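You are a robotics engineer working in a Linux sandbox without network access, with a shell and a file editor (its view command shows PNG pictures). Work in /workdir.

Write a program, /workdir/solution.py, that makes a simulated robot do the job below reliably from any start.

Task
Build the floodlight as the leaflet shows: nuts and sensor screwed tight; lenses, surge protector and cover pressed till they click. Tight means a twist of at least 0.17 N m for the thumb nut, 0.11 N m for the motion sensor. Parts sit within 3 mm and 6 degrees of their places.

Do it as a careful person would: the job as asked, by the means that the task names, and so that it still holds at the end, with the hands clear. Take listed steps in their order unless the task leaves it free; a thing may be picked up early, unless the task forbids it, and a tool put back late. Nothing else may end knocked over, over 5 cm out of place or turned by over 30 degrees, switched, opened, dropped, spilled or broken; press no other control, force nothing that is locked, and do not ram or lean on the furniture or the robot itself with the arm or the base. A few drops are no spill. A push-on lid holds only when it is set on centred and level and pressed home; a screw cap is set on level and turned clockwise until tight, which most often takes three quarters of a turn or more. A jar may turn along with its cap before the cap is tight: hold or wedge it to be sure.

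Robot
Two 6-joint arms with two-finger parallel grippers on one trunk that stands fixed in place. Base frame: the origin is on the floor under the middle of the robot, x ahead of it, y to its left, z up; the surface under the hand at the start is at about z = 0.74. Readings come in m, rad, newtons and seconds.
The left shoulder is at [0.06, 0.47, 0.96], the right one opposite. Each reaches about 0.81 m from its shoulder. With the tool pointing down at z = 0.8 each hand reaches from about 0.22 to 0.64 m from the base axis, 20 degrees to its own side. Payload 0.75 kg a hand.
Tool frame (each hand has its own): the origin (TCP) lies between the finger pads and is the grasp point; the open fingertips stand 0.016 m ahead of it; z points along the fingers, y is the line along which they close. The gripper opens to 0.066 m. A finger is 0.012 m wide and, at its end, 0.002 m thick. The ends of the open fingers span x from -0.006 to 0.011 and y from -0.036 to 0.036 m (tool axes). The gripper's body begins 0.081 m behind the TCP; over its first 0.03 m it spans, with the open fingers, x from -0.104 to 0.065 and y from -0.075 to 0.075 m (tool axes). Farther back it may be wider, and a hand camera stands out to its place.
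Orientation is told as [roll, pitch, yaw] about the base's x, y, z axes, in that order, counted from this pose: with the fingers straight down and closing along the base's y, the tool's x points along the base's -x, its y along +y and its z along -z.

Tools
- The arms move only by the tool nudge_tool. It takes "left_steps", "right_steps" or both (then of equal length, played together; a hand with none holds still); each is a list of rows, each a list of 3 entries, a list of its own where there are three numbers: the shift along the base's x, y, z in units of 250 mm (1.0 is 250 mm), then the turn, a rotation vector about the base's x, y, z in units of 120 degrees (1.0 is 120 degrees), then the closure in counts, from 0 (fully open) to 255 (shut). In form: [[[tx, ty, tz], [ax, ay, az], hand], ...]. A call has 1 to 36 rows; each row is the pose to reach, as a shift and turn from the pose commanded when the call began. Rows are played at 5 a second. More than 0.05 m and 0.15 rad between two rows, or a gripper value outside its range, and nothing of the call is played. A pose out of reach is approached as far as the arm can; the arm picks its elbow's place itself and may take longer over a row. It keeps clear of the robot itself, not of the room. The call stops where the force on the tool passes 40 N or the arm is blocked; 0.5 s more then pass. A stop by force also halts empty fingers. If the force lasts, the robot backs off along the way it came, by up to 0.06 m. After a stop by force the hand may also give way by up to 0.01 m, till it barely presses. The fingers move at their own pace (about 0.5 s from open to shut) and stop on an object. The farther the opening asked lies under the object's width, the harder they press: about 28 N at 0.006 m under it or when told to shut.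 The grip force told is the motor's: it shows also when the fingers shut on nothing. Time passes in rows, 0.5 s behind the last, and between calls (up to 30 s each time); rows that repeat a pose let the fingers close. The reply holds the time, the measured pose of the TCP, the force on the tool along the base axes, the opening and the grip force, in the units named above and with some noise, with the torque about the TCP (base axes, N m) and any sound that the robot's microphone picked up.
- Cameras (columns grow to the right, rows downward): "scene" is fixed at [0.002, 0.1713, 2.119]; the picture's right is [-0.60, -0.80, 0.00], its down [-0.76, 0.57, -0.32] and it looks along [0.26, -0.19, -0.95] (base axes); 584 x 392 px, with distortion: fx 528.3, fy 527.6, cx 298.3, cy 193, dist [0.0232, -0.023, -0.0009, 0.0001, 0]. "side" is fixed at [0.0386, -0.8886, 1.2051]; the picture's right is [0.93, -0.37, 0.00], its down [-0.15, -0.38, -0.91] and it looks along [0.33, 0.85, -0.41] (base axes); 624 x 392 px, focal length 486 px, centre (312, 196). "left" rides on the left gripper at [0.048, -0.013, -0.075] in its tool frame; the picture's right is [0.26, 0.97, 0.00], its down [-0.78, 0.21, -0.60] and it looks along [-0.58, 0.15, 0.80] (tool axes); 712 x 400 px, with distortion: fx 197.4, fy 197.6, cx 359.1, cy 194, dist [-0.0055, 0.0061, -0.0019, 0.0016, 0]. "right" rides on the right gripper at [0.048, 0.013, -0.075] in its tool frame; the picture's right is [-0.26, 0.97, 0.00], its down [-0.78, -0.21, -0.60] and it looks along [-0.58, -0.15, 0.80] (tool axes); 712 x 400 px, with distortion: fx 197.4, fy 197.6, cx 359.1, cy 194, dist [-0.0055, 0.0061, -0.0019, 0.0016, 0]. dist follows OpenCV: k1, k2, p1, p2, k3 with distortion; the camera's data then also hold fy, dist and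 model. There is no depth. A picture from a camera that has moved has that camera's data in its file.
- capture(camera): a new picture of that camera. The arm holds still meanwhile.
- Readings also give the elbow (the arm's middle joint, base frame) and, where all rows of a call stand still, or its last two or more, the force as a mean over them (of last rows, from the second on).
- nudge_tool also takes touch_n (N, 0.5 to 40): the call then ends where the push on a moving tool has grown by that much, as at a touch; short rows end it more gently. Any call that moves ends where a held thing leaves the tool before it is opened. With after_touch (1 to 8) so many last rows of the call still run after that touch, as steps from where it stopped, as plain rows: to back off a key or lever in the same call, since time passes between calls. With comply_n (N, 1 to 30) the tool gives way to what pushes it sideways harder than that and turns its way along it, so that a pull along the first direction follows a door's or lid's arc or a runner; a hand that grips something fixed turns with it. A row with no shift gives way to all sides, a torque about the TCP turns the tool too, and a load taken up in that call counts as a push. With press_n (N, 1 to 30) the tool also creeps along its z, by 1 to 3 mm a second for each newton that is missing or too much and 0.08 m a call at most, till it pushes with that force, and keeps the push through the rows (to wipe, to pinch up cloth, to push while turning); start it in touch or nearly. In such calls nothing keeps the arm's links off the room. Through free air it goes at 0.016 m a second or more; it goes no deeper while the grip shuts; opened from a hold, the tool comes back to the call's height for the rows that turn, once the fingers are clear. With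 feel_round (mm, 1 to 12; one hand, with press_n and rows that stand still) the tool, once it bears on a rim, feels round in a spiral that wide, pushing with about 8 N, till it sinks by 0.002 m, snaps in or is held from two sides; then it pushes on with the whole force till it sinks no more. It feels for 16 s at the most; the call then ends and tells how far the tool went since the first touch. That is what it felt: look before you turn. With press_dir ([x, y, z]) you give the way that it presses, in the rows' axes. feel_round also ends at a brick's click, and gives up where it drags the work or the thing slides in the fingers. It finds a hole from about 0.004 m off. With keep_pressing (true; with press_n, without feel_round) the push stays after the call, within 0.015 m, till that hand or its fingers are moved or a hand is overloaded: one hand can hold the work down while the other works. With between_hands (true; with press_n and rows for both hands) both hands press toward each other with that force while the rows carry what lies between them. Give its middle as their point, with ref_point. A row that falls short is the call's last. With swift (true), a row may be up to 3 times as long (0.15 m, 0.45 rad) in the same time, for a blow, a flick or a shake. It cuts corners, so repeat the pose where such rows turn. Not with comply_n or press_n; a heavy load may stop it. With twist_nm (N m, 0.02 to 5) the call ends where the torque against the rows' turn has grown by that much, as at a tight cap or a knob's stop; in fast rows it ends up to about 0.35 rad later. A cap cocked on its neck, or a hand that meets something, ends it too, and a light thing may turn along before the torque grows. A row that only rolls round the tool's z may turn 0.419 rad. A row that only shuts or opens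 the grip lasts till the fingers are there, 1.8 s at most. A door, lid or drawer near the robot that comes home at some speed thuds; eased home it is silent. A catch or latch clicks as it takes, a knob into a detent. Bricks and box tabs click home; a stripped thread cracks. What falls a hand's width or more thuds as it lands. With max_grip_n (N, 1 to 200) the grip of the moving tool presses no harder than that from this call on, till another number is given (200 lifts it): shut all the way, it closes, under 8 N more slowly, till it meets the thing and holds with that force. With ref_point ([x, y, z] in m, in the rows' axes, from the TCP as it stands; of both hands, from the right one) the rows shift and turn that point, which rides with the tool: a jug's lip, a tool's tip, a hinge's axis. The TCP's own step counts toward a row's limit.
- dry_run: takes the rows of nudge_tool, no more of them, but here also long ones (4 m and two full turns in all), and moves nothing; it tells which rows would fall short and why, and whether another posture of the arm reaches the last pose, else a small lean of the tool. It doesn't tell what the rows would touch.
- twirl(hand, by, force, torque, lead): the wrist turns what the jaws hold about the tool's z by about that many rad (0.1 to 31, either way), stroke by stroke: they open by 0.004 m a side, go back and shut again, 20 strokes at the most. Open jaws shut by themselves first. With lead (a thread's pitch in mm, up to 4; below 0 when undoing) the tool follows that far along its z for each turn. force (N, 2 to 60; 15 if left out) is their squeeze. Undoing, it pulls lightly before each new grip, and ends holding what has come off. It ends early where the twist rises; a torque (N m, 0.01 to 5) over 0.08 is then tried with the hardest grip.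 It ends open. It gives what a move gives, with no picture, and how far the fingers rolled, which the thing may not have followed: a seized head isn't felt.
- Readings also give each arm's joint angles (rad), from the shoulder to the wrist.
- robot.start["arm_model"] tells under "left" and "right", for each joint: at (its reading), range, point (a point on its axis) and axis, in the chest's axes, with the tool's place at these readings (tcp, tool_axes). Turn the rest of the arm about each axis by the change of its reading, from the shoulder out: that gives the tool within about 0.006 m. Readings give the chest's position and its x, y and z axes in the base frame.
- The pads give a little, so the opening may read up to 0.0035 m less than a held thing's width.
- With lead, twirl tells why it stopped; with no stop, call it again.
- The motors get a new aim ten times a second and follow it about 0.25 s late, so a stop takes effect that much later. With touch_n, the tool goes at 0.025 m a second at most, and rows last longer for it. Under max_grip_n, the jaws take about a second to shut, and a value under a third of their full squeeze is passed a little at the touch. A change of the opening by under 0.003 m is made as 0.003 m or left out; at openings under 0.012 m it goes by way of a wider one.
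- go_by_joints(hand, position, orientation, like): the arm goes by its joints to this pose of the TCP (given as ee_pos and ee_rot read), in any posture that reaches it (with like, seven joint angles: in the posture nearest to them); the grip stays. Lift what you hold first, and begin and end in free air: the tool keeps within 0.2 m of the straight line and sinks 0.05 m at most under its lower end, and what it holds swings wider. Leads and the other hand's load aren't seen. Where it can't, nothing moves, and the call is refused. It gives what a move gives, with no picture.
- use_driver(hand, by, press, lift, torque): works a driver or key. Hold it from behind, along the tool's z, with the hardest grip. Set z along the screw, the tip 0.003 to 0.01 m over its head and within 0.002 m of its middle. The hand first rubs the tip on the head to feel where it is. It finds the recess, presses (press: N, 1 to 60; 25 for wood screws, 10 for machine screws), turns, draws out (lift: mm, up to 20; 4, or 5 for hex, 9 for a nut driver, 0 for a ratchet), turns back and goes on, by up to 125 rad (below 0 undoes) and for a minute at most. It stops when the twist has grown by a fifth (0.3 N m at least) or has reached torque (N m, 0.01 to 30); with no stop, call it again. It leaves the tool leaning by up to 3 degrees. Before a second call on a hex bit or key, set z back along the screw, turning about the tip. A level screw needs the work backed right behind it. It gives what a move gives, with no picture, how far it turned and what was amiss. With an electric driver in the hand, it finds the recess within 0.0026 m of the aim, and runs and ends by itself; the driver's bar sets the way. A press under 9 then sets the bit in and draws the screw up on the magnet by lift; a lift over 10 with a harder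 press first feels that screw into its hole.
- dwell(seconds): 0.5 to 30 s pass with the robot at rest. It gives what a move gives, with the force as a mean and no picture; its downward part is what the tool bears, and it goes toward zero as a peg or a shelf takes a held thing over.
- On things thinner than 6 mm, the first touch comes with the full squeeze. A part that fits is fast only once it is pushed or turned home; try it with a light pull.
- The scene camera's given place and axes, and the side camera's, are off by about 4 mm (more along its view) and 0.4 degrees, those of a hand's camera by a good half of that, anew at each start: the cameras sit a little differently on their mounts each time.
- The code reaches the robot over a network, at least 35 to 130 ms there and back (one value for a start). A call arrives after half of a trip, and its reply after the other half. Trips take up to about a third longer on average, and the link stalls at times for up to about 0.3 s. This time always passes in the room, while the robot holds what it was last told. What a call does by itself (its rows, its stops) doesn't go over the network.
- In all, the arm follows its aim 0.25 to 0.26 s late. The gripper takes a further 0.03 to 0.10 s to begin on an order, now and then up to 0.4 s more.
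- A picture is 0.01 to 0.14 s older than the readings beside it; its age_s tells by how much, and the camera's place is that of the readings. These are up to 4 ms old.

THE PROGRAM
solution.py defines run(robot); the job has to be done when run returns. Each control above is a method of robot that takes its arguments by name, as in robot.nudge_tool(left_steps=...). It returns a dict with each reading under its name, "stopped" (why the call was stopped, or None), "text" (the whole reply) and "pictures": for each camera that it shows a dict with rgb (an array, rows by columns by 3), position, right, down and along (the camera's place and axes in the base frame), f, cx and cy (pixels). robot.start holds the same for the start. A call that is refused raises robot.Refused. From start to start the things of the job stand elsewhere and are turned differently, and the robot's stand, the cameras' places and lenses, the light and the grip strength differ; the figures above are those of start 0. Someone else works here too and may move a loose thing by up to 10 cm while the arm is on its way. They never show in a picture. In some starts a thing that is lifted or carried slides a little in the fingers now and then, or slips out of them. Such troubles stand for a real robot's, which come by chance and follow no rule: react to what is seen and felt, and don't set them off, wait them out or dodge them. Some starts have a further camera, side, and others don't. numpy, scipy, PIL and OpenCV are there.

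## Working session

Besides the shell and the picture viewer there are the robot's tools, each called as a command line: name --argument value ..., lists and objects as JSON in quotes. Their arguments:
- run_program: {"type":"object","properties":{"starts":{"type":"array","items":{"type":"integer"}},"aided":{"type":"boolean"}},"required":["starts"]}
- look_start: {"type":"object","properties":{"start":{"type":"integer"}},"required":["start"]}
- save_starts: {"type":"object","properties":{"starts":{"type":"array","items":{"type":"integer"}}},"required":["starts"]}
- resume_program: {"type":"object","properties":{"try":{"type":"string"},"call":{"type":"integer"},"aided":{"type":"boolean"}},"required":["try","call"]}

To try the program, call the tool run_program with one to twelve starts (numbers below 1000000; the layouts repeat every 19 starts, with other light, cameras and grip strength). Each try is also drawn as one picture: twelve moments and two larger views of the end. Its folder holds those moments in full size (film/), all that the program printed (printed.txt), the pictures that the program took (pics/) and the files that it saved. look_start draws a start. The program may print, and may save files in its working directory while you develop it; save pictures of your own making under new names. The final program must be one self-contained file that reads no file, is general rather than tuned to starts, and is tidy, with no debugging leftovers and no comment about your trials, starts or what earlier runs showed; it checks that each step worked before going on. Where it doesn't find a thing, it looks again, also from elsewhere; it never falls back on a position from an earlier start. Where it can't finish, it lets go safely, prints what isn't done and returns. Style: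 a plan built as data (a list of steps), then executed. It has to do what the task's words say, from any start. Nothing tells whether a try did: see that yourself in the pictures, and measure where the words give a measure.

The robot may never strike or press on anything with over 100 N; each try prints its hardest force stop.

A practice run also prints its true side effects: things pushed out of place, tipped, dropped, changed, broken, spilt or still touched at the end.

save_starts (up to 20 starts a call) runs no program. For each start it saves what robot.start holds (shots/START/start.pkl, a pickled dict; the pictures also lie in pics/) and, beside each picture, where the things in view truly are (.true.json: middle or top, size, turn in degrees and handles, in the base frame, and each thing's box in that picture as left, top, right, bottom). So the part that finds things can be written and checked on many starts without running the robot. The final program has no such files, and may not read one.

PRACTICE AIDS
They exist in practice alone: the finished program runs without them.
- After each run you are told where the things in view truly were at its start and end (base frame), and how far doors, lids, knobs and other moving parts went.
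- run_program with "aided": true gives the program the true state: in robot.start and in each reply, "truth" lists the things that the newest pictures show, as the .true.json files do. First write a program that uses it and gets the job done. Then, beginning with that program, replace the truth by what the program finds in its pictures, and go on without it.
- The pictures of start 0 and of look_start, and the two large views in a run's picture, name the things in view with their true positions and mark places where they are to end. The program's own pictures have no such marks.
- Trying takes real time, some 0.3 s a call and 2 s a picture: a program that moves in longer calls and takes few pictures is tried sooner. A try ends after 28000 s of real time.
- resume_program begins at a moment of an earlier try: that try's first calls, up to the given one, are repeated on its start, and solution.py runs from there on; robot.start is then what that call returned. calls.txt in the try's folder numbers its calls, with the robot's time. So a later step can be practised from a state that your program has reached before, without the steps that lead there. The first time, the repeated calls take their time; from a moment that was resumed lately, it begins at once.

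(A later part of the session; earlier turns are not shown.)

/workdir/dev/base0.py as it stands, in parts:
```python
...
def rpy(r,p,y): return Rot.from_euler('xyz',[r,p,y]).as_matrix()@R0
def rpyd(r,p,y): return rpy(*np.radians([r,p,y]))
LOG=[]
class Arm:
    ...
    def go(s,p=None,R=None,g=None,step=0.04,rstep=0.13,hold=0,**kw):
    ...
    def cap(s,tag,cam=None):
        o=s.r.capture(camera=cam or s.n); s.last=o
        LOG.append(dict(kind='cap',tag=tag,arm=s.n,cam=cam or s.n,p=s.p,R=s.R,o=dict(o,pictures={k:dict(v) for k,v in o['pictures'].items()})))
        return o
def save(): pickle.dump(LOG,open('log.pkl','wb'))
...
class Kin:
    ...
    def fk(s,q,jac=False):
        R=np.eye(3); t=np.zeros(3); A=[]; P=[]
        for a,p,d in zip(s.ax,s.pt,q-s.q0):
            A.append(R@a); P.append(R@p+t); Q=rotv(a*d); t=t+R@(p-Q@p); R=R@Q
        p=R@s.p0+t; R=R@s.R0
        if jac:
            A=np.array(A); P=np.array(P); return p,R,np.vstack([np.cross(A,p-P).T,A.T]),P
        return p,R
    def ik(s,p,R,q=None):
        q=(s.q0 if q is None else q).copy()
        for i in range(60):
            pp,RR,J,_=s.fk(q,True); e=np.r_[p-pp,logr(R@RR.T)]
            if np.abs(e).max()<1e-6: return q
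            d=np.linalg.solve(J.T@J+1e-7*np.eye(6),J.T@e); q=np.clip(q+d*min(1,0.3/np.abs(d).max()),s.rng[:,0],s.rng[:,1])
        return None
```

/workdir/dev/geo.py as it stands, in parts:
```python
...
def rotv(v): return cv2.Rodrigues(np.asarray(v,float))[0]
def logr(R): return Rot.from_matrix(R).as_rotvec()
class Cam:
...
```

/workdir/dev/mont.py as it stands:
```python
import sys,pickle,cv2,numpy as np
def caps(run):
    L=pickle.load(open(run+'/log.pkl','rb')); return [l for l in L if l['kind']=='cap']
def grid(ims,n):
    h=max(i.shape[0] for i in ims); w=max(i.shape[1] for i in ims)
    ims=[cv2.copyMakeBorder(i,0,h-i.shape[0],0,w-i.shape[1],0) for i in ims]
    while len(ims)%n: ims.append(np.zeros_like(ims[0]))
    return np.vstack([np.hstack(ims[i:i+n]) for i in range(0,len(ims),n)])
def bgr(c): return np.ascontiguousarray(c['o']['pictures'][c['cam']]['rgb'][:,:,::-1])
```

```bash
cd /workdir
cat > dev/err1.py <<'EOF'
import sys,pickle; sys.path.insert(0,'dev')
from mont import *
from geo import *
from base0 import Kin,rpy
from scipy.optimize import least_squares
np.set_printoptions(suppress=True,linewidth=200,precision=2)
L=pickle.load(open('runs/003_start0/log.pkl','rb')); par,poses,qs=pickle.load(open('v/ba2.pkl','rb')); st=pickle.load(open('shots/0/start.pkl','rb'))
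O=np.array([0.422,-0.010,0.74]); D={'left':[],'right':[]}; i=0; K={n:Kin(st,n) for n in D}; last={n:K[n].q0 for n in D}; dq={}
for l in L:
    n=l['arm']
    if l['kind']=='go':
        o=l['o']; q=K[n].ik(np.array(o[n+'_ee_pos']),rpy(*o[n+'_ee_rot']),np.array(o[n+'_joint angles'])[Kin.J]); dq[n]=q-last[n]; last[n]=q; qc=K[n].ik(l['p'],l['R'],q)
    elif l['cam']!='scene':
        cam=Cam(l['o']['pictures'][n]); p,R=K[n].fk(q); D[n].append(dict(q=q,dq=dq[n],qc=qc,cp=cam.p,cR=cam.R,tp=poses[i][0]/1000+O,tR=poses[i][1],p=p,R=R)); i+=1
pickle.dump(D,open('v/err1.pkl','wb'))
for n in D:
    d=D[n]; mp=np.mean([x['R'].T@(x['cp']-x['p']) for x in d],0); print(n,mp*1000,np.std([x['R'].T@(x['cp']-x['p']) for x in d],0)*1000)
    for x in d[:36]:
        E=x['tR']@x['cR'].T; tcp=x['tp']-E@(x['R']@mp); 
        print(np.degrees(x['q']).round(0),'dq',np.degrees(x['dq']).round(0),'track',np.degrees(x['q']-x['qc']),'| tcp',((tcp-(x['cp']-x['R']@mp))*1000).round(1),np.degrees(logr(E)).round(1))
EOF
python3 dev/err1.py
```

```text
left [ 47.86 -12.68 -74.97] [0.27 0.37 0.17]
[  50.   39.   63.    1.   79. -100.] dq [ 0.  1.  6.  0. -8. -0.] track [-0.24  1.   -3.25  0.73  4.12 -0.25] | tcp [ 3.5 -1.4 -0.9] [ 2.7 -1.5 -6.1]
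[ 51.  36.  72.   1.  76. -96.] dq [ 1. -4.  9. -0. -3.  4.] track [-0.24  2.28 -2.76  0.64  3.84 -0.38] | tcp [ 3.8 -1.1 -0.7] [ 2.6 -1.4 -6.4]
[  43.   57.   41.   12.   91. -104.] dq [ -8.  22. -31.  11.  16.  -8.] track [ 0.02  1.78 -3.89  0.13  4.22  0.96] | tcp [ 0.9 -0.9 -2.7] [ 2.1 -1.9 -5.8]
[  43.   49.   50.    9.   91. -103.] dq [ 0. -8.  9. -3. -0.  2.] track [-0.3   3.69 -4.59  0.4   4.57  0.37] | tcp [ 1.6 -0.7 -2.4] [ 2.2 -1.5 -5.9]
[ 53.  42.  56.   1.  85. -70.] dq [10. -6.  6. -8. -6. 33.] track [-0.38  2.64 -3.    1.35  3.35 -0.59] | tcp [ 4.4 -1.1 -0.9] [ 2.6 -1.6 -5.8]
[ 53.  52.  40.   1.  90. -67.] dq [  0.   9. -16.  -0.   6.   3.] track [-0.34  1.83 -3.81  1.2   3.77 -0.33] | tcp [ 4.5 -1.1 -0.8] [ 2.7 -1.6 -5.4]
[ 48.  35.  78.  15.  51. -70.] dq [ -5. -17.  39.  13. -39.  -3.] track [-0.5   1.9  -1.82  1.19  3.34 -1.03] | tcp [ 0.9 -1.8 -3.2] [ 3.  -2.8 -6.7]
[ 48.  42.  65.   2.  75. -63.] dq [ -0.   7. -14. -13.  24.   7.] track [-0.52  0.29 -1.29  1.54  2.5  -0.72] | tcp [ 4.1 -0.9 -0.9] [ 2.8 -1.4 -6.3]
[ 50.  50.  47.   3.  94. -60.] dq [  3.   8. -17.   1.  19.   3.] track [-0.21  1.08 -2.53  0.82  3.    0.02] | tcp [ 4.6 -0.7 -1. ] [ 2.2 -1.1 -5.7]
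[ 45.  49.  56.  12.  80. -53.] dq [ -5.  -2.   8.  10. -14.   7.] track [-0.39  2.05 -1.78  1.11  2.6  -0.18] | tcp [ 3.5 -0.1 -3.2] [ 2.1 -1.7 -6.3]
[ 40.  33.  71.  21.  77. -50.] dq [ -6. -15.  15.   9.  -4.   3.] track [-0.44  2.08 -2.18  0.78  2.89  0.17] | tcp [ 2.2  0.7 -5.2] [ 2.  -2.4 -6.2]
[45. 46. 47.  1. 87.  4.] dq [  6.  13. -24. -20.  10.  54.] track [-0.47 -0.44  0.41  1.11  0.24 -0.54] | tcp [ 4.5  1.4 -0.7] [ 2.8 -1.7 -5.5]
[50. 46. 58. -7. 78. 34.] dq [ 4.  0. 11. -8. -9. 30.] track [-0.27  0.61  0.38  0.51 -0.19 -0.24] | tcp [4.7 1.7 1.2] [ 2.8 -1.4 -6.1]
[55. 52. 46. -6. 77. 43.] dq [  5.   6. -12.   1.  -1.   9.] track [ 0.06 -0.57  0.83  0.19 -0.3  -0.13] | tcp [3.7 1.7 0.3] [ 3.  -2.3 -5.8]
[48. 40. 76.  0. 65. 41.] dq [ -7. -12.  30.   6. -12.  -3.] track [-0.22  0.47  0.77  0.1  -0.26 -0.24] | tcp [ 3.8  2.2 -1.3] [ 2.7 -1.7 -6.9]
[42. 46. 44.  0. 90. 39.] dq [ -6.   6. -32.   0.  25.  -1.] track [-0.02 -0.51  0.55  0.29 -0.5  -0.03] | tcp [ 2.9  2.3 -0.8] [ 3.1 -1.7 -5.3]
[46. 51. 48.  0. 80. 47.] dq [ 4.  4.  5. -0. -9.  8.] track [ 0.06 -1.28  1.57  0.14 -0.87 -0.06] | tcp [ 3.2  2.6 -0.8] [ 2.9 -2.  -5.9]
[52. 49. 43. -0. 89. 61.] dq [ 6. -1. -5. -0.  8. 14.] track [ 0.39  0.91  1.25 -0.07 -0.62  0.16] | tcp [ 3.1  2.7 -0.7] [ 2.7 -2.1 -5.5]
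[50. 49. 59.  0. 75. 69.] dq [ -2.  -1.  16.   0. -13.   8.] track [ 0.36 -0.06  1.13 -0.44 -0.45  0.3 ] | tcp [ 2.9  2.8 -0.9] [ 2.6 -1.8 -6.3]
[46. 43. 62. -1. 77. 86.] dq [-4. -6.  3. -1.  1. 17.] track [ 0.46  0.94  0.18 -0.59 -0.18  0.52] | tcp [ 2.5  2.9 -0.5] [ 3.  -1.6 -6.2]
[48. 49. 56.  1. 79. 89.] dq [ 2.  7. -5.  1.  2.  3.] track [ 0.17 -1.29  1.9  -0.78 -0.98  0.4 ] | tcp [ 2.3  2.9 -0.7] [ 2.7 -1.6 -6.2]
[40. 42. 73.  7. 61. 80.] dq [ -8.  -7.  17.   6. -18.  -9.] track [ 0.09  0.97  0.26 -1.1   0.16  1.09] | tcp [ 0.8  2.4 -2.4] [ 2.8 -1.8 -6.9]
[ 50.  24. 101. -10.  43. 113.] dq [ 10. -19.  28. -17. -18.  34.] track [ 0.44  0.36  0.45 -1.69  0.46  1.75] | tcp [ 1.8  0.3 -1.4] [ 3.7 -2.  -7. ]
[ 51.  37.  61.  -1.  82. 108.] dq [  0.  13. -39.   9.  39.  -5.] track [ 0.22 -0.55  0.22 -1.32  0.58  0.59] | tcp [ 2.2  2.8 -0.4] [ 3.  -1.9 -5.8]
[ 43.  35.  69.   0.  73. 103.] dq [-7. -2.  8.  2. -8. -6.] track [ 0.33  0.94 -0.06 -1.25  0.5   1.26] | tcp [ 1.7  2.7 -0.9] [ 3.2 -1.6 -6.2]
[ 50.  42.  68.  -1.  70. 114.] dq [ 6.  7. -1. -1. -3. 11.] track [ 0.54 -0.87  1.   -1.13  0.47  0.61] | tcp [ 1.7  2.2 -0.5] [ 2.9 -1.7 -6.4]
[ 25.  15. 102.  -0.  63.  76.] dq [-25. -27.  34.   1.  -7. -38.] track [ 0.52  0.27 -0.2  -0.55  0.22  1.23] | tcp [ 0.5  2.6 -0.3] [ 3.6 -0.8 -7. ]
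[ 28.   8. 110.  -0.  63.  73.] dq [ 3. -8.  8.  0. -0. -3.] track [ 0.58 -0.1   0.2  -0.46  0.08  1.07] | tcp [ 1.1  4.5 -0.4] [ 3.1 -0.9 -7. ]
[ 18.  20. 104.  12.  51.  17.] dq [ -9.  12.  -5.  12. -11. -56.] track [-0.1  -1.31  1.09  0.79  0.17 -0.4 ] | tcp [ 0.2  1.9 -2.9] [ 3.  -0.9 -7.3]
[ 34.  25.  95. -10.  70.  43.] dq [ 16.   5. -10. -22.  19.  25.] track [-0.14 -1.53  1.09  0.71 -0.36 -0.63] | tcp [5.6 2.7 2.2] [ 2.9  0.1 -6.8]
[ 40.  11. 122. -17.  45.  38.] dq [  6. -14.  27.  -7. -25.  -5.] track [-0.5  -0.51  0.01  1.14  0.61 -1.35] | tcp [6.1 1.6 1.8] [ 2.9 -0.6 -7.4]
[ 37.  14. 115.  -8.  53.  14.] dq [ -3.   3.  -7.   9.   8. -24.] track [-0.37 -1.39  0.52  1.51  0.32 -1.66] | tcp [5.8 2.2 0.7] [ 2.8 -0.4 -7.3]
[ 32.   9. 106.   1.  67. -28.] dq [ -5.  -5.  -8.   9.  14. -41.] track [-0.29  0.71 -0.49  1.12  1.67 -0.49] | tcp [ 4.8  2.6 -0.8] [ 2.9 -0.8 -6.8]
[ 27.  21.  94.   1.  67. -47.] dq [ -5.  12. -13.   0.   0. -19.] track [-0.26 -0.36 -0.56  1.29  2.01 -0.6 ] | tcp [ 3.6  1.  -0.9] [ 3.1 -0.7 -6.7]
[  28.    9.  116.    8.   58. -102.] dq [  1. -12.  22.   6.  -9. -55.] track [-0.28  0.99 -1.8   0.28  3.49  0.26] | tcp [ 1.8  1.  -1.8] [ 2.4 -0.7 -7.4]
[  31.    9.  107.    0.   66. -107.] dq [ 3.  0. -9. -7.  9. -5.] track [-0.03 -0.03 -1.15  0.54  3.12  0.26] | tcp [ 3.   0.3 -0.8] [ 2.9 -0.6 -6.8]
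right [ 47.67  12.71 -75.21] [0.25 0.19 0.13]
[  49.   46.   48.    1.   89. -104.] dq [ -0.   1.  10.   0. -10.  -0.] track [-0.38  2.85 -2.27  0.64  2.48 -0.22] | tcp [-1.4 -6.7 -1.2] [-1.9  2.1  0.9]
[  49.   34.   83.   -6.   56. -102.] dq [  0. -12.  35.  -7. -33.   2.] track [-0.45  1.88 -1.31  1.43  2.37 -1.33] | tcp [ 0.1 -6.6 -3.7] [-2.1  2.   0.7]
[ 51.  54.  50.  -9.  84. -97.] dq [  2.  20. -33.  -3.  28.   6.] track [-0.35  0.58 -0.81  0.94  1.7  -0.65] | tcp [-0.4 -7.  -1.1] [-2.1  2.1  0.5]
[ 56.  40.  66.  -6.  75. -77.] dq [  5. -14.  16.   3.  -9.  20.] track [-0.44  2.37 -1.83  0.78  2.3  -0.93] | tcp [ 0.6 -6.5 -2.3] [-2.2  1.7  0.6]
[ 59.  53.  41.   6.  75. -74.] dq [  3.  14. -25.  12.  -0.   3.] track [-0.42  0.96 -1.46  0.9   2.21 -0.63] | tcp [ 0.3 -5.3 -3.1] [-2.3  1.4  1.2]
[ 54.  51.  49.   1.  83. -72.] dq [-6. -3.  8. -5.  8.  2.] track [-0.53  2.45 -1.5   1.28  1.58 -0.82] | tcp [ 0.  -5.5 -1.5] [-2.   1.9  1. ]
[ 56.  48.  45.   3.  78. -59.] dq [ 3. -2. -4.  1. -5. 12.] track [-0.49  2.54 -0.76  1.13  1.92 -0.79] | tcp [ 0.8 -4.3 -3.3] [-2.2  1.5  1. ]
[ 43.  44.  66.  21.  73. -59.] dq [-14.  -5.  21.  18.  -4.   0.] track [-0.53  1.79 -0.32  0.56  0.96 -0.46] | tcp [-0.8 -2.  -0.6] [-1.2  2.   1.8]
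[ 43.  33.  70.   2.  70. -40.] dq [  1. -11.   4. -19.  -4.  19.] track [-0.7   1.73 -0.19  1.51  0.5  -1.1 ] | tcp [ 1.2 -2.5 -3.1] [-1.8  1.9  1. ]
[ 44.  52.  43.   1.  85. -32.] dq [  1.  19. -27.  -1.  16.   8.] track [-0.43 -0.43  1.69  1.06 -0.46 -0.45] | tcp [ 1.6 -3.1 -2.3] [-1.8  2.   0.9]
[51. 39. 66. -2. 74. -7.] dq [  7. -13.  23.  -3. -12.  26.] track [-0.36  1.29  0.    1.03  0.33 -0.89] | tcp [ 3.6 -4.2 -2.6] [-2.1  1.6  0.8]
[52. 44. 59.  0. 77. 14.] dq [ 1.  5. -7.  3.  4. 21.] track [-0.49 -0.65  1.69  0.4  -0.9  -0.75] | tcp [ 4.5 -4.8 -2.4] [-2.2  1.5  0.9]
[49. 54. 44. -5. 87. 16.] dq [ -3.  11. -15.  -5.  10.   2.] track [-0.15 -0.53  1.43  0.68 -0.74 -0.27] | tcp [ 4.7 -4.8 -1.6] [-2.1  1.9  0.6]
[51. 44. 55.  0. 83. 20.] dq [  1. -11.  11.   5.  -4.   4.] track [0.   1.52 0.08 0.33 0.11 0.05] | tcp [ 4.7 -4.7 -2.2] [-2.1  1.5  0.9]
[43. 47. 48.  4. 78. 12.] dq [-8.  3. -7.  3. -5. -8.] track [-0.12 -0.52  1.75  0.07 -0.61  0.06] | tcp [ 4.4 -3.4 -3.1] [-1.9  1.8  1. ]
[48. 42. 67.  1. 73. 19.] dq [ 5. -5. 19. -3. -6.  7.] track [-0.18  1.32  0.64  0.54 -0.43 -0.63] | tcp [ 4.5 -4.7 -2.4] [-2.   1.7  0.9]
[48. 45. 59.  0. 76. 42.] dq [-0.  4. -8. -0.  3. 23.] track [ 0.05 -0.6   1.64  0.12 -0.92 -0.56] | tcp [ 5.5 -5.3 -2.1] [-2.3  1.8  0.8]
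[47. 49. 48. -0. 83. 48.] dq [ -1.   3. -11.  -0.   8.   6.] track [ 0.02 -0.94  2.39 -0.11 -1.24 -0.28] | tcp [ 5.6 -6.  -2.1] [-2.2  1.8  0.8]
[48. 42. 67. -0. 73. 50.] dq [  1.  -7.  19.  -0. -11.   2.] track [ 0.01  0.99  1.09 -0.18 -0.64 -0.16] | tcp [ 5.7 -6.1 -2.3] [-2.2  1.8  0.9]
[49. 42. 65. -0. 73. 69.] dq [ 1.  0. -2. -0.  0. 20.] track [ 0.01 -0.58  1.63 -0.36 -0.94 -0.11] | tcp [ 5.3 -7.1 -2.1] [-2.3  1.7  0.9]
[49. 46. 49. -8. 80. 72.] dq [  0.   4. -16.  -8.   7.   3.] track [-0.2  -0.7   2.28 -0.14 -1.3   0.04] | tcp [ 6.5 -7.4 -2.1] [-2.5  1.7  0.4]
[51. 42. 66. -1. 74. 74.] dq [ 2. -5. 17.  7. -6.  1.] track [ 0.16  0.99  1.28 -0.74 -0.69  0.28] | tcp [ 5.9 -7.8 -2.2] [-2.3  1.6  0.9]
[ 57.  45.  67.  -7.  64. 117.] dq [  6.   3.   1.  -6. -11.  43.] track [ 0.38 -0.06  0.78 -0.82  0.55  0.7 ] | tcp [ 6.2 -9.7 -2.9] [-2.7  1.4  0.6]
[ 47.  43.  61.  -1.  78. 106.] dq [ -9.  -2.  -6.   6.  15. -11.] track [ 0.33  1.67  0.31 -0.92  0.35  0.94] | tcp [ 4.6 -9.1 -1.6] [-2.3  1.9  0.9]
[ 48.  54.  45.  14.  75. 106.] dq [  0.  11. -16.  15.  -3.   1.] track [ 0.07  0.36 -0.44 -1.45  0.89  0.89] | tcp [ 3.5 -7.9 -3.5] [-2.1  1.7  1.5]
[ 47.  55.  45.  -1.  80. 111.] dq [ -0.   1.   0. -15.   6.   4.] track [ 0.36 -0.25  0.96 -0.87 -0.39  0.54] | tcp [ 4.5 -9.5 -2. ] [-2.3  1.9  0.9]
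```

```bash
cd /workdir; cat > dev/err2.py <<'EOF'
import sys,pickle; sys.path.insert(0,'dev')
from geo import *
from base0 import Kin,rpy
from scipy.optimize import least_squares
np.set_printoptions(suppress=True,linewidth=200,precision=2)
D=pickle.load(open('v/err1.pkl','rb')); st=pickle.load(open('shots/0/start.pkl','rb'))
for n in D:
    K=Kin(st,n); d=D[n]
    def res(x,raw=False):
        out=[]
        for e in d:
            q=e['q']; p,R,J,P=K.fk(q,True)
            tau=-J[2]  # torque of a weight at the tcp
            p2,R2=K.fk(q+x[:6]+x[12:18]*(q-np.array([.8,.75,1.,0,1.35,0]))+x[18:24]*np.tanh(e['dq']/.02))
            cp=p2+R2@(R.T@(e['cp']-p)+x[6:9])+x[24:27]; cR=R2@rotv(x[9:12])@R.T@e['cR']
            E=cR@e['tR'].T; r=e['p']-e['cp']
            out.append(np.r_[(cp+E@r-e['tp']-r)*1000,np.degrees(logr(E))])
        out=np.array(out)
        return out if raw else (out/[.3,.3,.3,.15,.15,.15]).ravel()
    for name,sig in (('off',[.07]*6+[.003]*3+[.005]*3+[1e-6]*15),('off+base',[.07]*6+[.003]*3+[.005]*3+[1e-6]*12+[.03]*3),('off+gain',[.07]*6+[.003]*3+[.005]*3+[.05]*6+[1e-6]*9),('off+gain+base',[.07]*6+[.003]*3+[.005]*3+[.05]*6+[1e-6]*6+[.03]*3),('all',[.07]*6+[.003]*3+[.005]*3+[.05]*6+[.01]*6+[.03]*3)):
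        sig=np.array(sig); r=least_squares(lambda y:np.r_[res(y*sig),y],np.zeros(27),loss='soft_l1'); x=r.x*sig
        print(n,name,'rms',res(x,True).std(0),'\n  off',np.degrees(x[:6]),'mount',x[6:9]*1000,np.degrees(x[9:12]),'gain%',x[12:18]*100,'play',np.degrees(x[18:24]),'base',x[24:]*1000)
EOF
python3 dev/err2.py
```

```text
left off rms [1.23 0.65 0.74 0.14 0.16 0.05] 
  off [ 0.99  0.82 -1.07 -3.39  0.95 -4.35] mount [-1.11  1.91 -1.  ] [ 0.1  -0.02  0.03] gain% [-0. -0.  0.  0. -0. -0.] play [-0. -0.  0. -0. -0.  0.] base [ 0. -0. -0.]
left off+base rms [0.36 0.27 0.21 0.13 0.15 0.05] 
  off [ 0.97  0.03  0.03 -3.4   0.87 -4.38] mount [-0.64  2.22  0.59] [ 0.11 -0.12  0.01] gain% [-0.  0.  0. -0. -0. -0.] play [ 0. -0.  0. -0.  0.  0.] base [ 2.87 -3.33 -0.17]
left off+gain rms [0.43 0.27 0.39 0.19 0.22 0.08] 
  off [ 0.99  1.11 -1.5  -3.39  1.15 -4.34] mount [-0.84  2.13 -1.77] [ 0.06 -0.07  0.01] gain% [-0.87  0.37  1.18  0.65  0.93 -0.03] play [-0. -0. -0. -0. -0. -0.] base [ 0. -0.  0.]
left off+gain+base rms [0.34 0.25 0.2  0.13 0.15 0.05] 
  off [ 1.03 -0.04 -0.04 -3.39  1.02 -4.32] mount [-0.65  2.25  0.58] [ 0.11 -0.13  0.01] gain% [-0.04  0.38  0.24 -0.23  0.21 -0.02] play [ 0. -0.  0. -0. -0.  0.] base [ 3.4  -3.02 -1.18]
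left all rms [0.34 0.25 0.2  0.13 0.15 0.05] 
  off [ 1.03 -0.04 -0.04 -3.38  1.02 -4.33] mount [-0.65  2.25  0.6 ] [ 0.11 -0.12  0.01] gain% [-0.03  0.39  0.23 -0.16  0.22 -0.02] play [ 0.   -0.   -0.   -0.01 -0.    0.01] base [ 3.39 -3.07 -1.2 ]
right off rms [0.66 1.13 0.54 0.09 0.1  0.08] 
  off [-0.66  1.62 -2.44 -0.02  3.59 -1.51] mount [-3.17  0.89 -0.57] [ 0.08 -0.18 -0.03] gain% [-0. -0.  0.  0. -0. -0.] play [-0. -0.  0.  0. -0. -0.] base [0. 0. 0.]
right off+base rms [0.21 0.22 0.22 0.05 0.06 0.04] 
  off [ 0.12  0.   -0.05  0.01  2.91 -0.75] mount [-3.01  0.95  3.1 ] [ 0.07 -0.22 -0.02] gain% [ 0. -0.  0. -0.  0.  0.] play [ 0. -0.  0.  0. -0. -0.] base [ 9.77 -0.18  0.29]
right off+gain rms [0.36 0.77 0.29 0.21 0.12 0.06] 
  off [-0.65  1.77 -2.53 -0.04  3.58 -1.52] mount [-3.03  1.01 -1.45] [ 0.07 -0.19 -0.02] gain% [-0.13  0.    1.15  2.01  0.    0.  ] play [-0. -0.  0. -0. -0. -0.] base [0. 0. 0.]
right off+gain+base rms [0.18 0.14 0.18 0.05 0.06 0.04] 
  off [ 0.11  0.08 -0.11  0.01  2.91 -0.75] mount [-2.95  0.96  3.34] [ 0.07 -0.23 -0.02] gain% [ 0.4   0.13  0.32 -0.12  0.5  -0.  ] play [ 0. -0.  0. -0. -0.  0.] base [ 9.74 -0.27  0.95]
right all rms [0.16 0.14 0.17 0.06 0.06 0.04] 
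  off [ 0.11  0.08 -0.12  0.01  2.92 -0.77] mount [-2.95  0.95  3.35] [ 0.07 -0.23 -0.02] gain% [ 0.36  0.14  0.27 -0.    0.44  0.  ] play [ 0.01 -0.    0.01 -0.01  0.    0.02] base [ 9.71 -0.27  0.94]
```

```bash
cd /workdir
cat > dev/e3.py <<'EOF'
def jump(a,p,rot):
    o=a.r.go_by_joints(hand=a.n,position=list(p),orientation=list(np.radians(rot))); a.p=np.array(p,float); a.R=rpyd(*rot)
    LOG.append(dict(kind='go',arm=a.n,p=a.p,R=a.R,g=a.g,o={k:v for k,v in o.items() if k!='pictures'})); print('JUMP',o['clock'],o[a.n+'_ee_pos'],o[a.n+'_ee_rot'],o['stopped'],o['text'].split('\n')[0]); return o
def run(robot):
    A={n:Arm(robot,n) for n in ('left','right')}
    try:
        jump(A['right'],[0.3,-0.45,1.0],[0,0,0]); jump(A['left'],[0.3,0.45,1.0],[0,0,0])
        for n,sg in (('left',1),('right',-1)):
            a=A[n]
            a.go([0.35,0.55*sg,0.86],rpyd(0,0,0)) if n=='left' else a.go([0.5,-0.3,0.83],rpyd(0,0,0))
            for g in (0,100,170,255):
                a.go(g=g,hold=3); a.cap('finger')
            a.go([0.4,0.3*sg,0.9])
            p0=np.array([0.385,0.05*sg,0.83]); a.go(p0,rpyd(0,0,-70*sg)); 
            for i in range(3): a.go(hold=4)
            for ax,seq in ((2,[2,4,6,8,10,12,14,17,20,18,16,14,12,10,8,6,3,0]),(0,[1,2,3,4,6,5,4,3,2,0]),(1,[1,2,3,4,6,5,4,3,2,0])):
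                for d in seq: a.go(p0+np.eye(3)[ax]*d/1000)
            for z in (0.80,0.79,0.78,0.77,0.76,0.75):
                o=a.go([*p0[:2],z],step=0.005,hold=2); a.cap('press')
                if o['stopped'] or o[n+'_contact_force'][2]>22: break
            a.go(p0,hold=2); a.cap('press')
            o=a.go([*p0[:2],0.75],step=0.01,touch_n=6); print(o['text'])
            a.p=np.array(o[n+'_ee_pos']); a.go(hold=3); a.go(p0+[0,0,.03]); a.go(p0)
            a.go([*p0[:2],0.80])
            o=a.go(hold=20,press_n=10); print(o['text'])
            a.go(hold=3); a.go(p0+[0,0,.06]); a.go(p0+[0,0,.03])
            jump(a,[0.3,0.45*sg,1.0],[0,0,0])
    finally: save()
EOF
cat dev/base0.py dev/e3.py > solution.py
```

```text
(no output)
```

run_program --starts '[0]' --aided true

```text
start 0: the program ran to its end; ended at 150 s after 142 calls; force stops 0; side effects: none; picture: runs/004_start0/film.png
truly, at the start (base frame, m): diode board middle [0.392, 0.252, 0.757], turned 0.0 degrees; lens plate middle [0.392, 0.328, 0.759], turned 0.0 degrees; lamp driver middle [0.348, -0.447, 0.751], turned 45.0 degrees; thumb nut middle [0.241, 0.001, 0.746], turned -111.0 degrees; thumb nut middle [0.553, 0.067, 0.746], turned -136.0 degrees; frosted lens middle [0.288, 0.159, 0.749], turned 27.0 degrees; frosted lens middle [0.382, -0.37, 0.749], turned 159.0 degrees; frosted lens middle [0.253, -0.408, 0.749], turned 67.0 degrees; frosted lens middle [0.257, -0.066, 0.749], turned 4.0 degrees; frosted lens middle [0.431, -0.465, 0.749], turned -112.0 degrees; surge protector middle [0.591, -0.383, 0.752], turned -111.0 degrees; gear cover middle [0.347, -0.283, 0.755], turned 158.0 degrees; motion sensor middle [0.638, -0.2, 0.755], turned 79.0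 degrees; floodlight body middle [0.422, -0.001, 0.766], turned -90.0 degrees; leaflet middle [0.712, 0.074, 0.873], turned -91.0 degrees
truly, at the end (base frame, m): diode board middle [0.392, 0.252, 0.757], turned 0.0 degrees; lens plate middle [0.392, 0.328, 0.759], turned 0.0 degrees; lamp driver middle [0.348, -0.447, 0.751], turned 45.0 degrees; thumb nut middle [0.241, 0.001, 0.746], turned -111.0 degrees; thumb nut middle [0.553, 0.067, 0.746], turned -136.0 degrees; frosted lens middle [0.288, 0.159, 0.749], turned 27.0 degrees; frosted lens middle [0.382, -0.37, 0.749], turned 159.0 degrees; frosted lens middle [0.253, -0.408, 0.749], turned 67.0 degrees; frosted lens middle [0.257, -0.066, 0.749], turned 4.0 degrees; frosted lens middle [0.431, -0.465, 0.749], turned -112.0 degrees; surge protector middle [0.591, -0.383, 0.752], turned -111.0 degrees; gear cover middle [0.347, -0.283, 0.755], turned 158.0 degrees; motion sensor middle [0.638, -0.2, 0.755], turned 79.0 degrees
ct_force: [-3.3, -5.0, -0.7]
right_torque: [0.29, -0.22, -0.02]
right_gripper_width: 0.0
right_grip_force: 21.6
right_joint angles: [0.911, 0.801, 0.0, 1.182, 0.002, 1.182, -0.307]
right_elbow: [0.2171, -0.2671, 1.1259]
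right joints allow a turn about the tool's z of: [3.316, -2.618]
chest position: [-0.0, 0.0, 0.9599]
chest axes: [[1.0, 0.0, 0.0], [0.0, 1.0, 0.0], [0.0, 0.0, 1.0]]
stopped in row 3 (right hand): the force on the tool changed by as much as was asked; the commanded pose now lies on the row's line, as far along as the tool got
right go [ 0.382 -0.053  0.806] err [0. 0. 0.] [-1.   0.9 -0.3] F [-2.4, -3.0, 0.2] w 0.0 22.2 stop None t 136.7 [] 1.1
right go [ 0.385 -0.05   0.86 ] err [ -1.4  -1.7 -12.3] [-2.1  1.8 -0.2] F [-0.5, -0.5, -6.2] w 0.0 21.3 stop None t 137.8 [] 0.8
right go [ 0.385 -0.05   0.83 ] err [2.3 3.  9.3] [-0.5  0.6 -0.2] F [2.8, 2.0, 4.9] w 0.0 21.8 stop None t 138.7 [] 1.5
right go [ 0.385 -0.05   0.8  ] err [1.7 2.1 8.2] [-0.5  0.6 -0.3] F [1.4, 2.2, 3.8] w 0.0 21.7 stop None t 139.5 [] 0.7
right go [ 0.385 -0.05   0.8  ] err [  2.3   2.6 -11.6] [-0.4  0.4 -0.3] F [-2.0, -3.9, 13.9] w 0.0 21.5 stop None t 144.3 [] 4.9
clock: 144.3
left_ee_pos: [0.2985, 0.4501, 0.9965]
left_ee_rot: [0.004, 0.012, 0.0]
left_contact_force: [1.2, -0.6, 0.3]
left_mean force: [1.06, -0.23, -0.44]
left_torque: [0.01, 0.03, -0.01]
left_gripper_width: 0.0
left_grip_force: 22.0
left_joint angles: [0.086, -0.363, 0.0, 2.154, -0.003, 1.365, 0.086]
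left_elbow: [0.009, 0.474, 1.262]
right_ee_pos: [0.3873, -0.0474, 0.7884]
right_ee_rot: [0.005, 0.009, 1.217]
right_contact_force: [-2.0, -3.9, 13.9]
right_mean force: [-1.5, -1.44, 11.57]
right_torque: [-0.22, 0.17, -0.05]
right_gripper_width: 0.0
right_grip_force: 21.5
right_joint angles: [0.911, 0.846, 0.0, 1.157, 0.002, 1.148, -0.307]
right_elbow: [0.2219, -0.261, 1.114]
right joints allow a turn about the tool's z of: [3.316, -2.618]
chest position: [-0.0002, -0.0001, 0.9599]
chest axes: [[1.0, 0.0, 0.0003], [0.0, 1.0, 0.0001], [-0.0003, -0.0001, 1.0]]
right go [ 0.385 -0.05   0.8  ] err [  2.3   2.6 -11.6] [-0.4  0.4 -0.3] F [-2.7, -3.4, 14.7] w 0.0 21.8 stop None t 145.8 [] 1.5
right go [ 0.385 -0.05   0.89 ] err [ -0.5  -1.  -39.2] [-2.1  1.8 -0.2] F [0.1, 0.6, -7.0] w 0.0 22.2 stop None t 147.0 [] 2.3
right go [ 0.385 -0.05   0.86 ] err [  2.1   2.2 -18.7] [-0.6  0.7 -0.2] F [2.1, 2.6, 3.9] w 0.0 22.3 stop None t 147.9 [] 0.8
JUMP 149.9 [0.3016, -0.4488, 0.9964] [0.0, 0.011, 0.005] None clock: 149.9
```

```bash
cd /workdir; cat > dev/an3.py <<'EOF'
import sys,pickle; sys.path.insert(0,'dev')
from geo import *
from base0 import Kin,rpy
np.set_printoptions(suppress=True,linewidth=200,formatter={'float':lambda x:'%5.1f'%x})
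L=pickle.load(open('runs/004_start0/log.pkl','rb')); st=pickle.load(open('shots/0/start.pkl','rb'))
n=sys.argv[1]; K=Kin(st,n); q0=None
for l in L:
    if l['kind']=='go' and l['arm']==n:
        o=l['o']; q=K.ik(np.array(o[n+'_ee_pos']),rpy(*o[n+'_ee_rot']),np.array(o[n+'_joint angles'])[Kin.J]); qc=K.ik(l['p'],l['R'],q)
        J=K.fk(q,True)[2]; tau=J.T@np.r_[o[n+'_contact_force'],o[n+'_torque']]
        print(l['p']*1000,(np.array(o[n+'_ee_pos'])-l['p'])*1000,'e',(q-qc)*1000,'tau',tau*[1,1,1,10,10,10],l['g'],o[n+'_gripper_width'],o[n+'_contact_force'][2])
EOF
python3 dev/an3.py left; grep -E "JUMP|stopped" runs/004_start0/printed.txt | cut -c1-250
```

```text
[300.0 450.0 1000.0] [ -0.5  -1.0  -3.5] e [  3.2  12.2   2.0   1.3   1.8  -2.0] tau [ -0.1  -0.0  -2.4   0.5 -11.3   0.4] 0 0.0661 2.6
[350.0 550.0 860.0] [ -4.9  -1.6  -2.5] e [  0.7   2.2   8.3   0.1   8.2   3.7] tau [  0.1   0.7   2.9   1.9  17.3   0.8] 0 0.0661 1.3
[350.0 550.0 860.0] [ -4.6  -1.1  -3.1] e [ -0.6   4.9   7.4   0.1   6.4   2.4] tau [ -0.1   0.2   2.7   0.7  18.7   0.6] 0 0.0661 3.0
[350.0 550.0 860.0] [ -3.8  -0.7  -3.0] e [  0.1   4.4   7.5  -2.4   2.1  -0.3] tau [  0.1   0.3   1.9  -1.0  10.6  -0.7] 100 0.04 0.9
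[350.0 550.0 860.0] [ -3.6  -0.3  -3.0] e [ -1.0   5.3   6.4  -2.5   2.4  -3.3] tau [  0.1   0.0   1.7  -0.9  10.2  -0.6] 170 0.0221 1.7
[350.0 550.0 860.0] [ -3.5  -0.3  -3.0] e [ -0.9   5.5   6.0  -2.5   2.5  -3.3] tau [  0.4  -0.1   0.6   0.6   5.0  -0.4] 255 0.0 1.4
[400.0 300.0 900.0] [ -4.4   1.0  -5.6] e [  2.9   5.4  13.7  -0.0  -3.4  -2.2] tau [  0.1   0.7   3.2  -0.9  15.4  -0.6] 255 0.0 -1.0
[385.0  50.0 830.0] [ -4.3   3.3  -7.6] e [  3.0   3.8  20.2  -1.1  -7.5   5.2] tau [  0.3   0.6   3.5   2.4  24.9   0.4] 255 0.0 1.9
[385.0  50.0 830.0] [ -3.9   3.0  -7.9] e [  2.8   6.0  17.1  -1.1  -6.6   2.9] tau [  0.1   1.1   3.9   1.7  25.5   0.3] 255 0.0 1.1
[385.0  50.0 830.0] [ -3.8   3.0  -7.9] e [  2.6   6.2  16.7  -1.1  -6.4   2.8] tau [  0.1   0.8   3.4   1.8  22.2   0.8] 255 0.0 1.1
[385.0  50.0 830.0] [ -3.5   2.8  -8.0] e [  2.4   7.6  14.4  -1.1  -5.5   2.6] tau [ -0.2   1.1   3.4   0.4  21.2   0.7] 255 0.0 0.5
[385.0  50.0 832.0] [ -3.8   3.1  -9.4] e [  2.8  10.0  14.7  -2.1  -5.4   3.4] tau [  0.3   1.8   4.1   1.4  23.9   0.6] 255 0.0 -0.6
[385.0  50.0 834.0] [ -2.9   2.7  -9.0] e [  1.6  12.7   8.2  -1.1  -1.3  -0.2] tau [  0.2   1.4   4.3  -0.6  27.8  -0.4] 255 0.0 0.6
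[385.0  50.0 836.0] [ -3.0   3.0 -10.9] e [  1.6  15.6   9.5  -1.8  -3.6   0.0] tau [  0.4   1.0   2.1   0.2  11.0  -0.4] 255 0.0 -0.7
[385.0  50.0 838.0] [ -3.5   3.5 -12.5] e [  1.5  18.4  10.0  -1.0  -2.4   0.7] tau [ -0.2   2.0   3.3  -1.5  16.9   0.0] 255 0.0 -1.8
[385.0  50.0 840.0] [ -3.6   3.7 -14.4] e [  1.6  20.8  12.2  -1.3  -6.1   0.9] tau [ -0.1   1.6   1.5  -1.7   3.6  -0.5] 255 0.0 -2.8
[385.0  50.0 842.0] [ -4.1   4.2 -16.0] e [  1.5  23.5  12.7  -0.6  -5.0   0.6] tau [  0.4   1.3   0.9   0.3  -0.2  -0.2] 255 0.0 -2.7
[385.0  50.0 844.0] [ -4.8   5.0 -17.7] e [  1.8  25.6  15.1  -1.2  -4.2   1.1] tau [  0.4   2.3   1.6   0.2   1.5  -0.4] 255 0.0 -4.4
[385.0  50.0 847.0] [ -5.1   5.4 -20.3] e [  1.4  29.6  16.8  -0.1  -6.5   0.5] tau [  0.1   3.2   2.2  -0.6   1.8   0.1] 255 0.0 -6.1
[385.0  50.0 850.0] [ -4.7   5.2 -20.7] e [  1.3  32.6  12.5  -0.8  -3.3   0.5] tau [  0.3   3.0   1.9   0.1   0.0  -0.2] 255 0.0 -5.8
[385.0  50.0 848.0] [ -4.6   5.1 -18.4] e [  1.0  28.8  11.5  -0.2  -0.5   0.1] tau [ -0.2   0.5  -2.0  -1.3 -17.3   0.0] 255 0.0 -2.8
[385.0  50.0 846.0] [ -4.3   4.4 -16.2] e [  2.0  27.5   6.0  -1.8   4.7   0.5] tau [  0.3   0.4  -1.0   0.2  -8.7  -0.2] 255 0.0 -1.6
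[385.0  50.0 844.0] [ -4.0   4.0 -14.1] e [  1.2  24.1   5.1   0.4   5.7  -0.0] tau [  0.3   0.8   0.5  -0.0   2.8  -0.5] 255 0.0 -1.0
[385.0  50.0 842.0] [ -3.3   3.5 -12.1] e [  0.9  20.5   4.6   0.0   4.3  -0.3] tau [ -0.5  -1.2  -1.5  -3.2  -5.7  -0.6] 255 0.0 1.7
[385.0  50.0 840.0] [ -2.6   2.5 -10.2] e [  1.4  20.0  -1.2  -1.0   7.2   0.5] tau [  0.1  -1.0  -2.1  -1.0 -10.8  -0.1] 255 0.0 0.8
[385.0  50.0 838.0] [ -2.3   1.9  -8.6] e [  1.6  15.6   1.3  -1.1   2.8   0.8] tau [  0.6  -1.4  -2.0   1.2  -8.4  -0.2] 255 0.0 1.8
[385.0  50.0 836.0] [ -2.4   2.1  -7.9] e [  1.5  13.9   2.0  -1.1   3.7   0.7] tau [  0.0  -2.0  -2.5  -0.7 -10.1   0.1] 255 0.0 2.8
[385.0  50.0 833.0] [ -1.8   1.4  -5.0] e [  1.2   9.6  -0.2  -0.5   5.2   0.2] tau [  0.1  -1.9  -1.1   0.1   1.8   0.1] 255 0.0 4.1
[385.0  50.0 830.0] [ -2.0   1.7  -4.0] e [  1.2   6.9   1.2  -0.5   6.4   0.1] tau [  0.0  -2.2  -1.2  -0.7   2.0  -0.1] 255 0.0 4.7
[386.0  50.0 830.0] [ -3.5   2.1  -6.4] e [  3.1   8.8   6.2  -0.8   3.6   1.1] tau [  0.1  -0.6   1.6  -0.1  17.4   0.1] 255 0.0 3.5
[387.0  50.0 830.0] [ -4.4   2.3  -6.8] e [  4.2   6.8  11.5  -0.8   0.4   2.2] tau [  0.0   1.0   3.3  -0.4  22.8   0.0] 255 0.0 1.0
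[388.0  50.0 830.0] [ -4.2   3.3  -6.9] e [  2.7   4.4  16.4  -0.8  -2.1   0.8] tau [ -0.2   0.0   2.2  -0.9  20.0  -0.1] 255 0.0 2.7
[389.0  50.0 830.0] [ -4.1   3.9  -8.7] e [  1.3   6.6  18.6   0.8  -5.0  -0.2] tau [ -0.1   1.1   3.5  -1.0  23.7  -0.1] 255 0.0 1.0
[391.0  50.0 830.0] [ -4.4   2.5  -7.9] e [  3.7   6.2  16.5  -0.3  -5.9   1.5] tau [ -0.1   1.6   4.6  -0.7  30.0   0.1] 255 0.0 0.7
[390.0  50.0 830.0] [ -3.3   2.5  -7.8] e [  2.2   9.3  10.2  -0.6  -1.8   0.2] tau [  0.2  -0.5   0.6   0.4   6.9  -0.1] 255 0.0 1.7
[389.0  50.0 830.0] [ -2.3   2.5  -7.8] e [  0.7  11.6   5.8  -0.6   0.3  -1.3] tau [  0.0   0.1   1.8  -0.8  14.2  -0.2] 255 0.0 1.6
[388.0  50.0 830.0] [ -1.3   2.5  -7.9] e [ -0.8  14.1   1.5  -0.6   2.1  -2.8] tau [ -0.1  -0.7  -0.7  -1.0  -3.8   0.1] 255 0.0 0.7
[387.0  50.0 830.0] [ -0.4   2.5  -7.9] e [ -2.1  16.2  -2.4  -0.6   4.0  -4.1] tau [  0.3  -0.3  -0.2   0.2  -1.2  -0.4] 255 0.0 0.3
[385.0  50.0 830.0] [ -0.6   4.0 -10.6] e [ -4.2  21.1  -2.1   1.2   6.5  -4.8] tau [ -0.1  -1.4  -3.1  -0.5 -18.0   0.0] 255 0.0 0.5
[385.0  51.0 830.0] [ -1.6   4.4 -12.9] e [ -3.2  25.8  -2.6   1.3   8.7  -3.7] tau [ -0.3  -0.7  -3.2  -2.2 -21.5  -0.8] 255 0.0 -1.3
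[385.0  52.0 830.0] [ -2.6   4.3 -14.5] e [ -1.0  27.5   0.1  -0.4   5.9  -1.0] tau [  0.2  -0.9  -3.5  -0.1 -23.5  -0.2] 255 0.0 -1.4
[385.0  53.0 830.0] [ -2.6   3.3 -14.6] e [  0.2  30.5  -5.3  -0.4   8.3   0.2] tau [  0.0  -0.9  -3.5  -0.8 -23.3  -0.4] 255 0.0 -1.4
[385.0  54.0 830.0] [ -3.7   3.6 -16.8] e [  1.6  31.3   1.3  -0.7   1.9   1.7] tau [ -0.3  -0.7  -4.0  -1.6 -27.9  -0.2] 255 0.0 -2.4
[385.0  56.0 830.0] [ -4.7   3.0 -18.7] e [  3.7  37.7  -3.7  -0.3   5.9   2.8] tau [ -0.1  -0.5  -4.5  -0.4 -33.0   0.4] 255 0.0 -3.5
[385.0  55.0 830.0] [ -4.6   4.1 -18.7] e [  2.2  34.8   1.8  -0.4   3.3   1.3] tau [ -0.0  -0.2  -4.2  -0.5 -32.0   0.1] 255 0.0 -3.9
[385.0  54.0 830.0] [ -4.6   5.1 -18.5] e [  1.1  31.6   7.0  -0.4   1.2   0.2] tau [ -0.1   1.9   1.0  -0.8  -2.1  -0.6] 255 0.0 -4.1
[385.0  53.0 830.0] [ -4.5   6.0 -18.2] e [ -0.4  27.4  13.9   0.3  -3.3  -1.5] tau [  0.2   2.8   1.6   0.4  -0.0   0.1] 255 0.0 -5.4
[385.0  52.0 830.0] [ -3.8   6.4 -17.5] e [ -2.0  26.0  14.0   0.6  -3.0  -4.3] tau [ -0.1   2.1   1.9  -1.4   4.9  -0.4] 255 0.0 -3.5
[385.0  50.0 830.0] [ -1.7   5.6 -12.9] e [ -4.2  18.9  10.6   0.6  -2.0  -4.5] tau [ -0.5   2.1   3.1  -2.1  14.9  -0.2] 255 0.0 -2.1
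[385.0  50.0 800.0] [ -0.5   3.2  -3.5] e [ -2.6   4.4   4.3  -0.9   3.6  -1.5] tau [ -0.2  -2.0  -1.4  -1.5  -1.1  -0.3] 255 0.0 3.8
[385.0  50.0 790.0] [ -0.4   2.9   0.0] e [ -2.7  -1.6   3.1  -0.2   8.9  -1.8] tau [ -0.6  -5.6  -2.3  -1.8   7.4   0.3] 255 0.0 11.9
[385.0  50.0 780.0] [  0.2   2.1   9.8] e [ -2.9 -18.5   0.1   0.4  23.8  -3.3] tau [ -0.7  -9.4  -1.0  -2.4  34.5  -0.5] 255 0.0 23.4
[385.0  50.0 830.0] [ -4.2   7.3 -21.9] e [ -2.0  36.6   9.6  -0.5   0.9  -1.8] tau [  0.4   2.9   0.6   0.5  -9.4  -0.5] 255 0.0 -6.9
[385.0  50.0 750.0] [ -1.5   4.1  57.4] e [ -2.6 -100.0 -15.5   0.2 137.7  -2.9] tau [  0.3  -0.9  -2.6   0.6 -18.7  -0.1] 255 0.0 -1.1
[383.5  54.1 807.4] [ -0.1   0.1   0.0] e [  0.2  16.6 -31.9  -0.4  39.3   0.2] tau [  0.4  -0.5  -1.1   0.6  -8.4  -0.4] 255 0.0 -0.3
[385.0  50.0 860.0] [ -1.3   3.1 -12.8] e [ -1.7  38.1 -25.6   0.2  32.7  -1.7] tau [ -0.3   3.0   0.8  -1.7  -9.4  -0.2] 255 0.0 -6.8
[385.0  50.0 830.0] [  1.4  -1.5   6.4] e [ -0.6   9.5 -40.6   0.8  45.0  -1.2] tau [ -0.3  -2.1  -1.3  -1.5  -0.1   0.0] 255 0.0 4.1
[385.0  50.0 800.0] [  0.6  -0.7   5.9] e [ -0.4   4.0 -29.2   0.9  39.1  -1.0] tau [ -0.3  -1.7  -1.2  -1.2  -0.7  -0.3] 255 0.0 3.3
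[385.0  50.0 800.0] [  0.9  -1.0  -9.7] e [ -0.2  27.5 -18.1   0.1   0.1  -0.5] tau [  0.1  -7.5  -4.3  -0.3  -1.8  -0.4] 255 0.0 13.9
[385.0  50.0 800.0] [  0.9  -1.0  -9.6] e [ -0.2  27.3 -18.2   0.1   0.3  -0.5] tau [  0.0  -6.3  -3.6  -0.2  -0.4  -0.2] 255 0.0 11.9
[385.0  50.0 890.0] [ -2.4   2.8 -35.4] e [  0.4  58.9  14.4  -0.1 -27.1   0.4] tau [  0.2   2.1   0.2   0.2  -9.9   0.0] 255 0.0 -5.2
[385.0  50.0 860.0] [  0.0  -0.4 -14.7] e [  0.8  28.5  -1.7  -0.8 -14.5   0.8] tau [  0.4  -2.5  -1.5   1.0   0.2   0.0] 255 0.0 5.0
[300.0 450.0 1000.0] [  1.1  -0.8  -3.7] e [  3.6  16.5  -1.0  -0.8  -1.4   3.7] tau [ -0.2   0.0  -2.4  -0.0 -17.8   0.2] 255 0.0 0.2
JUMP 1.5 [0.2999, -0.4488, 0.9965] [0.001, 0.019, -0.001] None clock: 1.5
JUMP 3.7 [0.2995, 0.449, 0.9965] [0.0, 0.016, -0.005] None clock: 3.7
left go [0.385 0.05  0.75 ] err [-1.5  4.1 57.4] [ 1.   0.8 -0. ] F [5.0, -7.4, -1.1] w 0.0 21.6 stop stopped in row 2 (left hand): the force on the tool changed by as much as was asked; the commanded pose now lies on the row's line, as far along as 
stopped in row 2 (left hand): the force on the tool changed by as much as was asked; the commanded pose now lies on the row's line, as far along as the tool got
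JUMP 76.7 [0.3011, 0.4492, 0.9963] [0.002, 0.014, 0.0] None clock: 76.7
right go [ 0.385 -0.05   0.75 ] err [-2.6 -3.1 56. ] [-1.   0.9 -0.2] F [-3.3, -5.0, -0.7] w 0.0 21.6 stop stopped in row 3 (right hand): the force on the tool changed by as much as was asked; the commanded pose now lies on the row's line, as far alo
stopped in row 3 (right hand): the force on the tool changed by as much as was asked; the commanded pose now lies on the row's line, as far along as the tool got
JUMP 149.9 [0.3016, -0.4488, 0.9964] [0.0, 0.011, 0.005] None clock: 149.9
```

```bash
cd /workdir
python3 -c "
import sys; sys.path.insert(0,'dev')
from mont import *
C=caps('runs/004_start0')
def z(c): 
    im=cv2.resize((255*(bgr(c)/255.)**.6).astype(np.uint8)[100:260,250:470],None,fx=3,fy=3,interpolation=cv2.INTER_CUBIC); return im
F=[c for c in C if c['tag']=='finger']; P=[c for c in C if c['tag']=='press']
cv2.imwrite('v/a.png',grid([z(F[i]) for i in (0,4,2,6,3,7)],2))
"
```

```text
(no output)
```

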